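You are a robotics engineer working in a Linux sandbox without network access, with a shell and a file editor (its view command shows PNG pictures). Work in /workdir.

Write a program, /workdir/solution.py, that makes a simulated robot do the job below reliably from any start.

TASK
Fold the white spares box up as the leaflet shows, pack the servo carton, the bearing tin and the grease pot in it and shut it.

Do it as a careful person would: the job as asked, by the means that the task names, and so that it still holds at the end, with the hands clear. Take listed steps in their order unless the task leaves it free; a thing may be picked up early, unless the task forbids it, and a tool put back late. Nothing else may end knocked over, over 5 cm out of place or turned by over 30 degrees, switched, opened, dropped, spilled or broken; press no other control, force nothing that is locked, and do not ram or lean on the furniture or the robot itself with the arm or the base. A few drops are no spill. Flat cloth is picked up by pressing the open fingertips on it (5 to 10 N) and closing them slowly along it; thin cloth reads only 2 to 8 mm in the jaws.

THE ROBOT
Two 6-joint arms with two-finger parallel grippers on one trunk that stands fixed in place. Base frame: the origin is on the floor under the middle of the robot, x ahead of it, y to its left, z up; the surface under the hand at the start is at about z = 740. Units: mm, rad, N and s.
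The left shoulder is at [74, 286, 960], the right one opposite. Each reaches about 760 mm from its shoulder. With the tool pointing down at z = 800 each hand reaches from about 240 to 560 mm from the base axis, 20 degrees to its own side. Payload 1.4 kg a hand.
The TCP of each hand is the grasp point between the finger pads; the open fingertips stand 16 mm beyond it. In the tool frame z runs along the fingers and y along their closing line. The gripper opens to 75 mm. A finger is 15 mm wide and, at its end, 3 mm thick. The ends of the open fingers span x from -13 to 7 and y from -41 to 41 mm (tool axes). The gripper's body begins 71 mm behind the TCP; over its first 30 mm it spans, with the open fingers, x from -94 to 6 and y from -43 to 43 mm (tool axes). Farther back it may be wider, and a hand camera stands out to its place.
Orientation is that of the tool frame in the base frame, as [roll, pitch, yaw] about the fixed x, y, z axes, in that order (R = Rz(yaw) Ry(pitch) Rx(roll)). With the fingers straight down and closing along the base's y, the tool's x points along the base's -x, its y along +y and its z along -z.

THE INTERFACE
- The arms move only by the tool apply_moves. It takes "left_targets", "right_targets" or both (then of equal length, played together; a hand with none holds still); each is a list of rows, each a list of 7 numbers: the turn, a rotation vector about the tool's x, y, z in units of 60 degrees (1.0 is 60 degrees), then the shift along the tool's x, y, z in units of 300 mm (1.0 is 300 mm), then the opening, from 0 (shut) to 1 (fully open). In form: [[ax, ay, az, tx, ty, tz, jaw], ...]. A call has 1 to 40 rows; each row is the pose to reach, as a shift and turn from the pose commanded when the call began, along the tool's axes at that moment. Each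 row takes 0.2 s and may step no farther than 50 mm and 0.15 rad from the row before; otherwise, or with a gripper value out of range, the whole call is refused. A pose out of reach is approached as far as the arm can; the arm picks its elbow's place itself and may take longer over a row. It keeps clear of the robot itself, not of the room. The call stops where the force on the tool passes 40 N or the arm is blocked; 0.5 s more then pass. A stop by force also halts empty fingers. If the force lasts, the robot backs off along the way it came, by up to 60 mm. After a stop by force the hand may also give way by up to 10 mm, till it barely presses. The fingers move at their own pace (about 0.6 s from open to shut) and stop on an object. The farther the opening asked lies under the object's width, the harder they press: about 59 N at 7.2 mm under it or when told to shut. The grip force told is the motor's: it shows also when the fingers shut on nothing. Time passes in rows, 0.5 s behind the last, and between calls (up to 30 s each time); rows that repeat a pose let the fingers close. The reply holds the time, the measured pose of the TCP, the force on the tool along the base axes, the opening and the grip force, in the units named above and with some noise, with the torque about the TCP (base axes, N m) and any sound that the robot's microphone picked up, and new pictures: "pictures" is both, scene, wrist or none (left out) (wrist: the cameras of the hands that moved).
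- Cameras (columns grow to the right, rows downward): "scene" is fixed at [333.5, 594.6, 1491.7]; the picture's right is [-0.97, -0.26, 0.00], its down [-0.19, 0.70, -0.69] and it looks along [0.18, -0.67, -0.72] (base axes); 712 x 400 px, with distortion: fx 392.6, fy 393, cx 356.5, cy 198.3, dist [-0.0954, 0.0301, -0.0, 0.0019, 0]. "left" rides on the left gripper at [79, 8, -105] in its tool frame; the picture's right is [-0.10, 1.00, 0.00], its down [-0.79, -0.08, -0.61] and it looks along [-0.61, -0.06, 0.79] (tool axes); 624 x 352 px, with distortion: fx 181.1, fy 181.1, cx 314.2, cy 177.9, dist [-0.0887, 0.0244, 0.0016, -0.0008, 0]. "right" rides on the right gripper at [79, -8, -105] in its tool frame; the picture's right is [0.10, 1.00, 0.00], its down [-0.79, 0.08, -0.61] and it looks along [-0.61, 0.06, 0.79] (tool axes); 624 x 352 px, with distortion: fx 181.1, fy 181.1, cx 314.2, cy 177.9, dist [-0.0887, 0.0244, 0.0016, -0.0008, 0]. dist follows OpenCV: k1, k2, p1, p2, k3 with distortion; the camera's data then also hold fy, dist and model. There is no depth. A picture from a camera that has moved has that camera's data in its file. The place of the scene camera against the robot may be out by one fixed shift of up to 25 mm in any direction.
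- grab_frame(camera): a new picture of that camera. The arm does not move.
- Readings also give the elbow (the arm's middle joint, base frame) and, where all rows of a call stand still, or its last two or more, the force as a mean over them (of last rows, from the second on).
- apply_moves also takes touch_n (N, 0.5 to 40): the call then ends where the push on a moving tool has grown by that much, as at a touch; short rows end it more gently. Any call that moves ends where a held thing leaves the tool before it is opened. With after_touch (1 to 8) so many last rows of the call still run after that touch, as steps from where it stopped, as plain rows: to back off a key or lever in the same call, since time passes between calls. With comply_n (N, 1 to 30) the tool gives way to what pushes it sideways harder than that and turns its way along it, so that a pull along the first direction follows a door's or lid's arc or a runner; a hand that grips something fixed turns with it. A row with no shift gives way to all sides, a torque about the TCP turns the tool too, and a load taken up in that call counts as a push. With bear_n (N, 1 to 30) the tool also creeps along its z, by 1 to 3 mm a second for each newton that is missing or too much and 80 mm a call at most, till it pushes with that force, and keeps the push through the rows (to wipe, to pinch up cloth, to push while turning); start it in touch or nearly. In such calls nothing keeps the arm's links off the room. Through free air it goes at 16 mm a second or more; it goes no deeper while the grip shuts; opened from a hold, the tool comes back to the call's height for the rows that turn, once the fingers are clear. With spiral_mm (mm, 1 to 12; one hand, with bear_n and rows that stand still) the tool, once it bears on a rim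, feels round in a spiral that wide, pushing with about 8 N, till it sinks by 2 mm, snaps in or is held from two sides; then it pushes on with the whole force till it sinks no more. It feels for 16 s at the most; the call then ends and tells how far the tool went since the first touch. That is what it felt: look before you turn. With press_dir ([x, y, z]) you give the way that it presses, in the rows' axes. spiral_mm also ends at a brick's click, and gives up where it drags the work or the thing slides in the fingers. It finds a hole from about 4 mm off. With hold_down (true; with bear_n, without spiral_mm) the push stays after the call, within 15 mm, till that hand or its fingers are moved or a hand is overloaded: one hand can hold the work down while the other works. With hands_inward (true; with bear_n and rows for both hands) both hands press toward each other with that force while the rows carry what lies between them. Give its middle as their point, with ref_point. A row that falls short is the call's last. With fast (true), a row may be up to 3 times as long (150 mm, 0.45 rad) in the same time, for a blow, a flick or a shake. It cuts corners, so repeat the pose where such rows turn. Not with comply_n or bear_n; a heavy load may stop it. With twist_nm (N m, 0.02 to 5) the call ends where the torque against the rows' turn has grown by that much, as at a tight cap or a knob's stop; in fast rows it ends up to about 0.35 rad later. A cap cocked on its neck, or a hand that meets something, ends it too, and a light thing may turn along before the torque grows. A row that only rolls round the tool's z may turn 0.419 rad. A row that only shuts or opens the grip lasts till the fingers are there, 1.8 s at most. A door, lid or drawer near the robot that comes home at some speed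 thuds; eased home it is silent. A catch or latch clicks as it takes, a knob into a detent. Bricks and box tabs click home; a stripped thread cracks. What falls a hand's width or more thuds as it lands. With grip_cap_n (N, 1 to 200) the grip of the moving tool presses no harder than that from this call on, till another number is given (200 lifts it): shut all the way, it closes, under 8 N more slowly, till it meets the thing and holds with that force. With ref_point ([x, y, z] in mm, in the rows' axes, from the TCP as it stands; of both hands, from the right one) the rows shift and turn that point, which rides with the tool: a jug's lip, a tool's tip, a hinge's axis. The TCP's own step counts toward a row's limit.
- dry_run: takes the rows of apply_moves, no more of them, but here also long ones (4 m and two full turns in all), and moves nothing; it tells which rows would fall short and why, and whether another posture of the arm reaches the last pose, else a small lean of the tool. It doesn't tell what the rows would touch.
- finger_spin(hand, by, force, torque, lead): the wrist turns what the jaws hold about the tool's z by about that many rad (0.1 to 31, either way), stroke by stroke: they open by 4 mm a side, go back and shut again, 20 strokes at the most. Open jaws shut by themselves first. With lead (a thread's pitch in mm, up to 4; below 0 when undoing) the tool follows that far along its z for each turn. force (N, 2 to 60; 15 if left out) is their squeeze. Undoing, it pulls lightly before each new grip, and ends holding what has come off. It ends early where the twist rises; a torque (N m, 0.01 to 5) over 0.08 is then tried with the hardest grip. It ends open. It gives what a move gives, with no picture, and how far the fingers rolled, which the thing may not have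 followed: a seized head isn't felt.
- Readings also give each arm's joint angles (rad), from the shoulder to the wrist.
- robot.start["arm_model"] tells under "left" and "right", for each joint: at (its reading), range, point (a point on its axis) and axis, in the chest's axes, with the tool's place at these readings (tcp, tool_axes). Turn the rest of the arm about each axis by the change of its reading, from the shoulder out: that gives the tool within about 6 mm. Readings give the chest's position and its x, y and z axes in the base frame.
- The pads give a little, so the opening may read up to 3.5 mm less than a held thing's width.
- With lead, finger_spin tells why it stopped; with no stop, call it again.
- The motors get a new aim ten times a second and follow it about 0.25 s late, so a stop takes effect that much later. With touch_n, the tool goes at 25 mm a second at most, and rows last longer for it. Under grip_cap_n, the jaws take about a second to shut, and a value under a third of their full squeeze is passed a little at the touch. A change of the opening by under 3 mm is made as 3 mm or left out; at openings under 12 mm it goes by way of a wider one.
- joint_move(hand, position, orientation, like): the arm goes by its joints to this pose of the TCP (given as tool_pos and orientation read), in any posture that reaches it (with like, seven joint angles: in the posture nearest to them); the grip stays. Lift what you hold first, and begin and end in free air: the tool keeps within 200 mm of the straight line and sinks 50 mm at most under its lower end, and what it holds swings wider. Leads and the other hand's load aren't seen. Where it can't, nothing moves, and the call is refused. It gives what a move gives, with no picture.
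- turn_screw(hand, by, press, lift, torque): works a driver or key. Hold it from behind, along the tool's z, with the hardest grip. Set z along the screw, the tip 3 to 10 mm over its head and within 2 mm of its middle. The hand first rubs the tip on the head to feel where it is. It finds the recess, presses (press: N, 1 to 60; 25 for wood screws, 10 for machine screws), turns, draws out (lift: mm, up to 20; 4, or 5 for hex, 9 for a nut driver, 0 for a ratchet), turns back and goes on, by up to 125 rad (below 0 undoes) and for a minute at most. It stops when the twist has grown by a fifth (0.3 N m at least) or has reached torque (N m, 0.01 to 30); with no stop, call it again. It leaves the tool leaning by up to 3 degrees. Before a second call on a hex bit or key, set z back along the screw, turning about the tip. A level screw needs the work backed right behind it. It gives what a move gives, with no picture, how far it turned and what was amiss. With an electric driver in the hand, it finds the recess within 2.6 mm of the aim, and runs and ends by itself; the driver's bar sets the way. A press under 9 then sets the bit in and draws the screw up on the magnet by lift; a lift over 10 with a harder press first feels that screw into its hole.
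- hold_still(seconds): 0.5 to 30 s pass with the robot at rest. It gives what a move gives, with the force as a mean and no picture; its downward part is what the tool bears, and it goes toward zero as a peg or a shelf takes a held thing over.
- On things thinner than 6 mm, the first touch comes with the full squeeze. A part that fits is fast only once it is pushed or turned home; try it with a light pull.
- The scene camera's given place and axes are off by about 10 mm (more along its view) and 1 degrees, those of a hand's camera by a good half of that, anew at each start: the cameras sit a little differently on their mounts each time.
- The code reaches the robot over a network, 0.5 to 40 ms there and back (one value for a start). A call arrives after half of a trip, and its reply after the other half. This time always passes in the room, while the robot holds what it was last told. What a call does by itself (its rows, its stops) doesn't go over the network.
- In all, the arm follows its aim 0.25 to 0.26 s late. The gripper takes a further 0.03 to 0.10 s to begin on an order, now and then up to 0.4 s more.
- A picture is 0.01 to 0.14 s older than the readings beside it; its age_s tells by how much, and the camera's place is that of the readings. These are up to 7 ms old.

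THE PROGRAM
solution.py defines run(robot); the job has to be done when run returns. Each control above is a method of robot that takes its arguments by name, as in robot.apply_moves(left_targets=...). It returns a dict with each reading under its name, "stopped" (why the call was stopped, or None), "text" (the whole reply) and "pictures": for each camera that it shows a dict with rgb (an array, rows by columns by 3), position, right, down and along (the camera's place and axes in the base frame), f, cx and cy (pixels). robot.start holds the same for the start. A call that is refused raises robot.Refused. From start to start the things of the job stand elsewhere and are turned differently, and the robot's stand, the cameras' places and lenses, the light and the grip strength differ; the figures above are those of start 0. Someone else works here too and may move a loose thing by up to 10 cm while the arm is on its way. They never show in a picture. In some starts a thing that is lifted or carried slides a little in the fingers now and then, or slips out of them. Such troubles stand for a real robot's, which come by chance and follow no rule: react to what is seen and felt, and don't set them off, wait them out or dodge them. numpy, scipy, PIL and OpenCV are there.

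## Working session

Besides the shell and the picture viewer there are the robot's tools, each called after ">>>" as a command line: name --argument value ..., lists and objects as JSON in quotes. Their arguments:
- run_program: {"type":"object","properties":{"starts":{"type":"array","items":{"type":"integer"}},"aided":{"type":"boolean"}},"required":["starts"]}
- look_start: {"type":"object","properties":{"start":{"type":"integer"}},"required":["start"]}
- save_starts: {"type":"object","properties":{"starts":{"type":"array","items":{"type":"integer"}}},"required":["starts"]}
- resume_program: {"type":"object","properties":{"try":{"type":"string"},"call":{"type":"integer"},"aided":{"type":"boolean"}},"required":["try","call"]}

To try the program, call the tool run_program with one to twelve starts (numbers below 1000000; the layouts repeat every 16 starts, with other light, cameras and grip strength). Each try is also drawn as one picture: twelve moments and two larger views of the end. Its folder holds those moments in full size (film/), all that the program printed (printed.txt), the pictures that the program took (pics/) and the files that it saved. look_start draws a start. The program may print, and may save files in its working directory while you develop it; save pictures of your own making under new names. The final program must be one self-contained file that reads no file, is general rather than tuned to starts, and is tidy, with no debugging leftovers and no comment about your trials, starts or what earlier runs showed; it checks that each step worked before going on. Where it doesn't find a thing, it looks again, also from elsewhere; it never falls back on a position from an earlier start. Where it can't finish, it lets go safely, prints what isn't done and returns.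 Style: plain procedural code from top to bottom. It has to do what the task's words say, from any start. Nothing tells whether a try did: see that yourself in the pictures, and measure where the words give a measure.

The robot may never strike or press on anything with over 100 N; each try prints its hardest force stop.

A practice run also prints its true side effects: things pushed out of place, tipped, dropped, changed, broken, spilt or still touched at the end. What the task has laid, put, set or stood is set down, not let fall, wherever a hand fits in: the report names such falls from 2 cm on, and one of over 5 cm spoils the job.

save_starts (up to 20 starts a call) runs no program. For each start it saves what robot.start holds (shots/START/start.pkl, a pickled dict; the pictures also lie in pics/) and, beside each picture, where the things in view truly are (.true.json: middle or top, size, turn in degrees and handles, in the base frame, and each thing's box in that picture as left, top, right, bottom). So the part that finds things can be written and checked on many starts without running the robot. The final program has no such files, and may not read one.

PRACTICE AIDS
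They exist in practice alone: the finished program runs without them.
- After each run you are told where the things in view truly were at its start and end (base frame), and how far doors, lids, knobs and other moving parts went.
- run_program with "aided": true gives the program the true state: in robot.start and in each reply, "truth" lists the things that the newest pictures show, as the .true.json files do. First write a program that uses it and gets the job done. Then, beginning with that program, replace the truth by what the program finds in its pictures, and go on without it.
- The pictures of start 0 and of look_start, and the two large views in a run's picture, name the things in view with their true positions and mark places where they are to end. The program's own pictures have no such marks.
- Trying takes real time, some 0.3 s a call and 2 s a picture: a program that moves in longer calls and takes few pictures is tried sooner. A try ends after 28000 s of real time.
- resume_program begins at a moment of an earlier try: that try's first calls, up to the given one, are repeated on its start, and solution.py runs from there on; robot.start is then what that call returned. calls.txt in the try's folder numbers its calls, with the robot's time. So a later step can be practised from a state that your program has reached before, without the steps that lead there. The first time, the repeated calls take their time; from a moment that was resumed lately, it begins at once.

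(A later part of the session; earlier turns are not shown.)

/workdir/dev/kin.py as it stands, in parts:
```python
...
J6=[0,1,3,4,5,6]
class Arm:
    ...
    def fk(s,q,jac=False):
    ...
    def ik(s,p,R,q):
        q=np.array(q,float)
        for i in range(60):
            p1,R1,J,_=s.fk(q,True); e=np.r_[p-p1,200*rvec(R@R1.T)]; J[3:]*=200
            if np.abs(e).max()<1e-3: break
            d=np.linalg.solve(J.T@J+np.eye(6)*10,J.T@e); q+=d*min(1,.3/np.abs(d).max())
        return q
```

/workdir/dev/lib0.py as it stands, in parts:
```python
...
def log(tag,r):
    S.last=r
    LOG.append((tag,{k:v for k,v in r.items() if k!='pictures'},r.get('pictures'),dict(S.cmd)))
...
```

```bash
cd /workdir; python3 - <<'E'
import sys; sys.path.insert(0,'dev')
from kin import *
import pickle,cv2
np.set_printoptions(precision=0,suppress=True,linewidth=150)
L=pickle.load(open('runs/004_start14/log.pkl','rb'))
st=L[0][1]
for h in('left','right'):
  A=Arm(st,h); prev=None; rows=[]
  for i,(tag,r,pics,cmd) in enumerate(L[2:]):
    if any('reach' in k for k in r): print('REACH',i)
    Rm=Ro.from_euler('xyz',r[h+'_orientation']).as_matrix(); pm=np.array(r[h+'_tool_pos'])
    q=A.ik(pm,Rm,np.array(r[h+'_joint angles'])[J6]); qc=A.ik(*cmd[h],q)
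    if prev is not None and tag not in('j','side','m'):
        rows.append((tag,1000*(qc-q),1000*(qc-prev[1]),1000*(q-prev[0])))
        if h=='left' and i<20: print(tag.ljust(6),'e',rows[-1][1],'dcmd',rows[-1][2],'dq',rows[-1][3],np.array(r[h+'_force']))
    prev=(q,qc)
  for tg in('fast0','fast1','fast2','small'):
    o=[]
    for j in range(6):
        a=[e[j] for t,e,dc,dq in rows if t==tg and dq[j]>4]; b=[e[j] for t,e,dc,dq in rows if t==tg and dq[j]<-4]
        o.append('%+.0f(%.0f)/%+.0f(%.0f)'%(np.mean(a or [0]),np.std(a or [0]),np.mean(b or [0]),np.std(b or [0])))
    print(h,tg,*o)
ims=[cv2.resize((255*(p['left']['rgb']/255.)**.6).astype(np.uint8),None,fx=2,fy=2,interpolation=cv2.INTER_CUBIC)[::-1,::-1][150:650] for t,r,p,c in L if t=='side']
cv2.imwrite('pics/a.png',np.vstack(ims)[...,::-1])
E
```

```text
fast0  e [ 8. 10. -5. -8. -4. 11.] dcmd [ 104.  119.  -68. -118. -279.  438.] dq [  95.  100.  -55. -111. -282.  424.] [-1.  0.  1.]
hold   e [ 8. 10. -4. -8. -4. 12.] dcmd [-0.  0. -0.  0. -0. -0.] dq [ 0.  0. -0.  0. -0. -1.] [-1.  1.  0.]
small  e [ 7.  1. -5. -3. -2. 12.] dcmd [ 15. -10.   2.   4.   1.  15.] dq [15. -1.  2. -2. -1. 16.] [ 0. -0.  1.]
small  e [ 7. -9. -1. -1. -2. 10.] dcmd [ 15. -10.   1.   4.   1.  15.] dq [16.  0. -3.  3.  1. 17.] [0. 0. 0.]
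small  e [  6. -15.  -1.   4.  -0.  10.] dcmd [15. -9.  1.  4.  1. 16.] dq [16. -3.  0. -1. -0. 16.] [ 2. -0. -0.]
fast1  e [ -7.  10.  -9.  -9.  -0. -15.] dcmd [-223.   84. -102. -149.  185. -752.] dq [-210.   60.  -93. -137.  185. -727.] [-2. -1.  1.]
small  e [  1.   1.  14. -11.   4.   0.] dcmd [  9. -10.  27. -18.   2.   9.] dq [  1.  -0.   4. -16.  -2.  -7.] [ 1. -0. -0.]
small  e [  5.  -8.  13. -11.   7.   8.] dcmd [  9.  -9.  26. -18.   2.   9.] dq [  5.  -1.  28. -18.  -0.   1.] [3. 0. 0.]
small  e [  6. -16.  12. -12.   9.  12.] dcmd [ 10.  -9.  26. -18.   2.   9.] dq [  8.  -0.  27. -17.  -0.   6.] [ 1.  0. -0.]
fast2  e [ 4. -9.  6.  4.  6.  6.] dcmd [154. -18.  24. 257. 328. 219.] dq [156. -25.  30. 241. 332. 225.] [ 1.  0. -0.]
hold   e [ 4. -7.  3.  7.  6.  7.] dcmd [ 0.  0. -0.  0.  0.  0.] dq [ 0. -2.  3. -3. -0. -2.] [ 2.  0. -1.]
small  e [  3. -12.   9.  -2.   5.   7.] dcmd [14. -5. 17. -8. -0. 15.] dq [15.  0. 11.  1. -0. 16.] [3. 0. 1.]
small  e [  5. -12.   8.  -7.   5.   8.] dcmd [15. -5. 16. -8. -0. 15.] dq [13. -5. 17. -4. -0. 13.] [ 2.  0. -0.]
small  e [  5. -12.   7.  -8.   6.   8.] dcmd [15. -4. 16. -8. -0. 15.] dq [15. -4. 16. -7. -1. 15.] [ 3. -1.  0.]
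fast0  e [ -5. -16.  14. -15.  -5.  12.] dcmd [-161. -132.  281. -514. -509.  342.] dq [-151. -129.  275. -506. -499.  338.] [ 2. -0. -1.]
small  e [  0.   2.  12. -14.  -1.  14.] dcmd [  6.  18.   3. -23.   2.   6.] dq [  1.   1.   5. -24.  -1.   5.] [ 0. -0. -0.]
small  e [ 2.  5. 10. -6. -0. 10.] dcmd [  6.  18.   2. -22.   2.   6.] dq [  5.  15.   4. -30.   1.  10.] [-1.  0.  0.]
small  e [  2.   8.  12. -12.   2.  11.] dcmd [  6.  19.   2. -22.   2.   6.] dq [  5.  16.   0. -17.  -1.   6.] [-1.  1.  1.]
fast1  e [  5. -15.   7.  13.   9.   8.] dcmd [ 183. -214.   84.   83.   75.  357.] dq [ 180. -192.   89.   58.   69.  360.] [ 3. -1.  0.]
left fast0 +4(2)/-5(0) +7(3)/-14(2) +10(4)/+0(6) +0(0)/-8(5) +0(0)/-5(1) +9(3)/-9(0)
left fast1 +4(2)/-7(1) +10(0)/-15(1) +8(3)/-9(0) +13(0)/-5(5) +6(3)/+0(0) +5(3)/-12(2)
left fast2 +4(0)/-6(1) +11(1)/-9(0) +6(0)/-11(1) +6(3)/+0(0) +7(2)/-5(2) +6(0)/-9(2)
left small +5(2)/-8(1) +10(3)/-16(3) +10(4)/-11(3) +8(3)/-7(4) +9(1)/+0(0) +9(2)/-9(6)
right fast0 +5(1)/-6(3) +10(3)/-10(0) +5(4)/-8(1) +4(0)/-6(3) +8(3)/-7(5) +8(0)/-8(1)
right fast1 +5(2)/-5(0) +12(1)/-14(1) +10(2)/-13(2) +6(1)/-5(1) +4(1)/-7(1) +8(1)/-6(3)
right fast2 +2(3)/-1(0) +4(0)/-1(10) +4(0)/-5(8) +9(0)/+2(7) +7(1)/-4(0) +8(0)/-7(3)
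right small +4(2)/-4(1) +12(2)/-13(3) +7(3)/-14(2) +7(3)/-5(4) +0(0)/-8(0) +8(2)/-8(3)
```

View /workdir/pics/a.png

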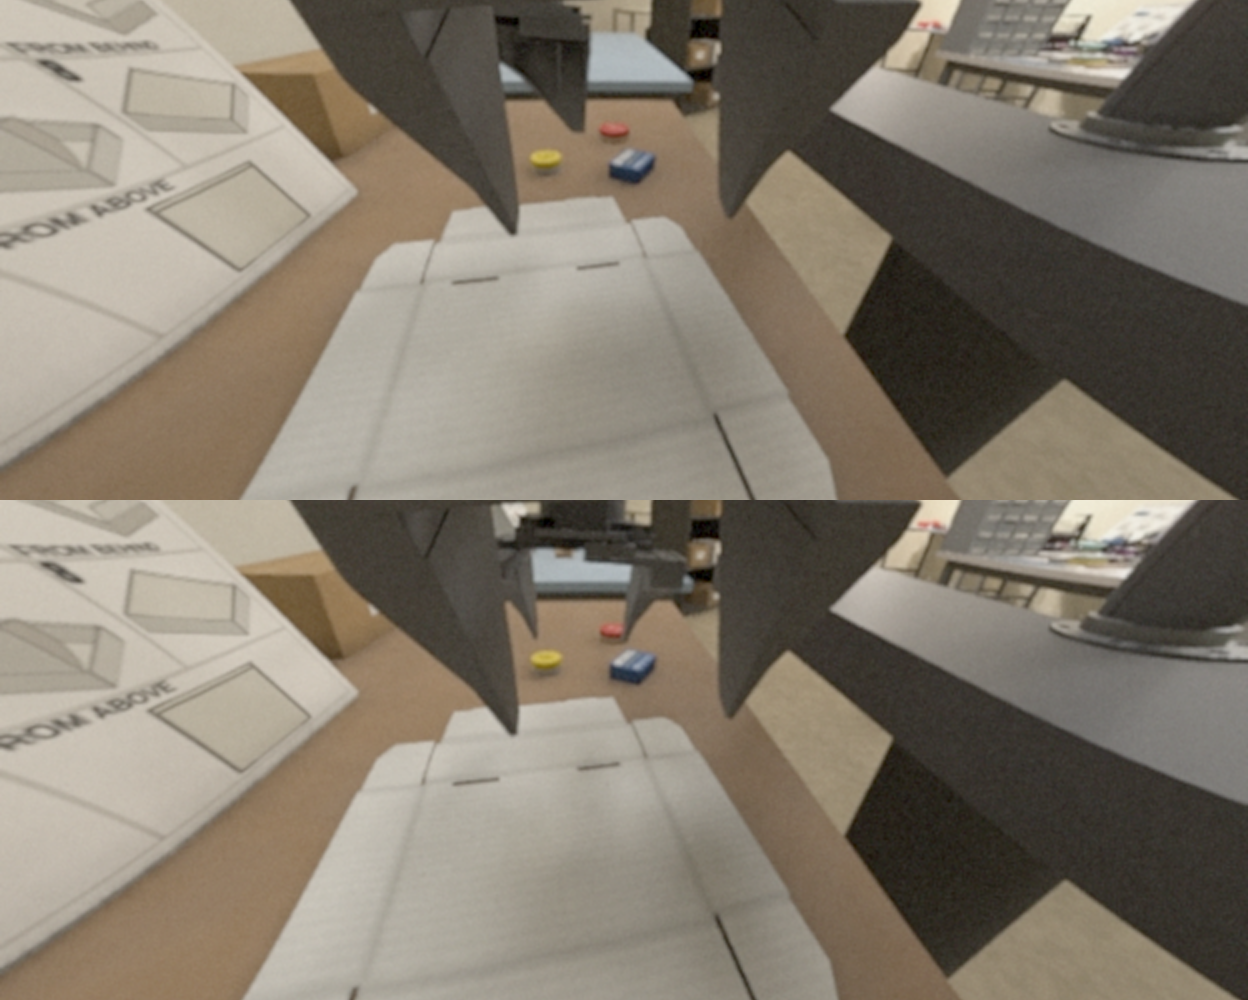

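```bash
cd /workdir
python3 - <<'E'
import sys; sys.path.insert(0,'dev')
from kin import *
import pickle,cv2
np.set_printoptions(precision=2,suppress=True,linewidth=150)
L=pickle.load(open('runs/004_start14/log.pkl','rb'))
st=L[0][1]
for h in('left','right'):
  A=Arm(st,h); E=[];T=[]
  for i,(tag,r,pics,cmd) in enumerate(L[3:-6]):
    Rm=Ro.from_euler('xyz',r[h+'_orientation']).as_matrix(); pm=np.array(r[h+'_tool_pos'])
    q=A.ik(pm,Rm,np.array(r[h+'_joint angles'])[J6]); qc=A.ik(*cmd[h],q); J=A.fk(q,True)[2]; J[:3]/=1000
    E.append(qc-q); T.append(J.T@np.r_[r[h+'_force'],r[h+'_torque']])
  E=np.array(E);T=np.array(T)
  print(h,[np.polyfit(E[:,j],T[:,j],1).round(2).tolist()+[np.corrcoef(E[:,j],T[:,j])[0,1].round(2).item()] for j in range(6)])
E
```

```text
left [[-22.98, -0.01, -0.52], [8.54, -0.0, 0.42], [-50.68, -0.09, -0.73], [-2.0, -0.19, -0.04], [-1.93, 0.01, -0.13], [-2.84, 0.0, -0.48]]
right [[-15.12, -0.04, -0.34], [6.59, -0.01, 0.31], [-49.58, -0.09, -0.81], [-10.23, -0.1, -0.18], [-0.18, 0.01, -0.01], [-3.93, -0.01, -0.54]]
```

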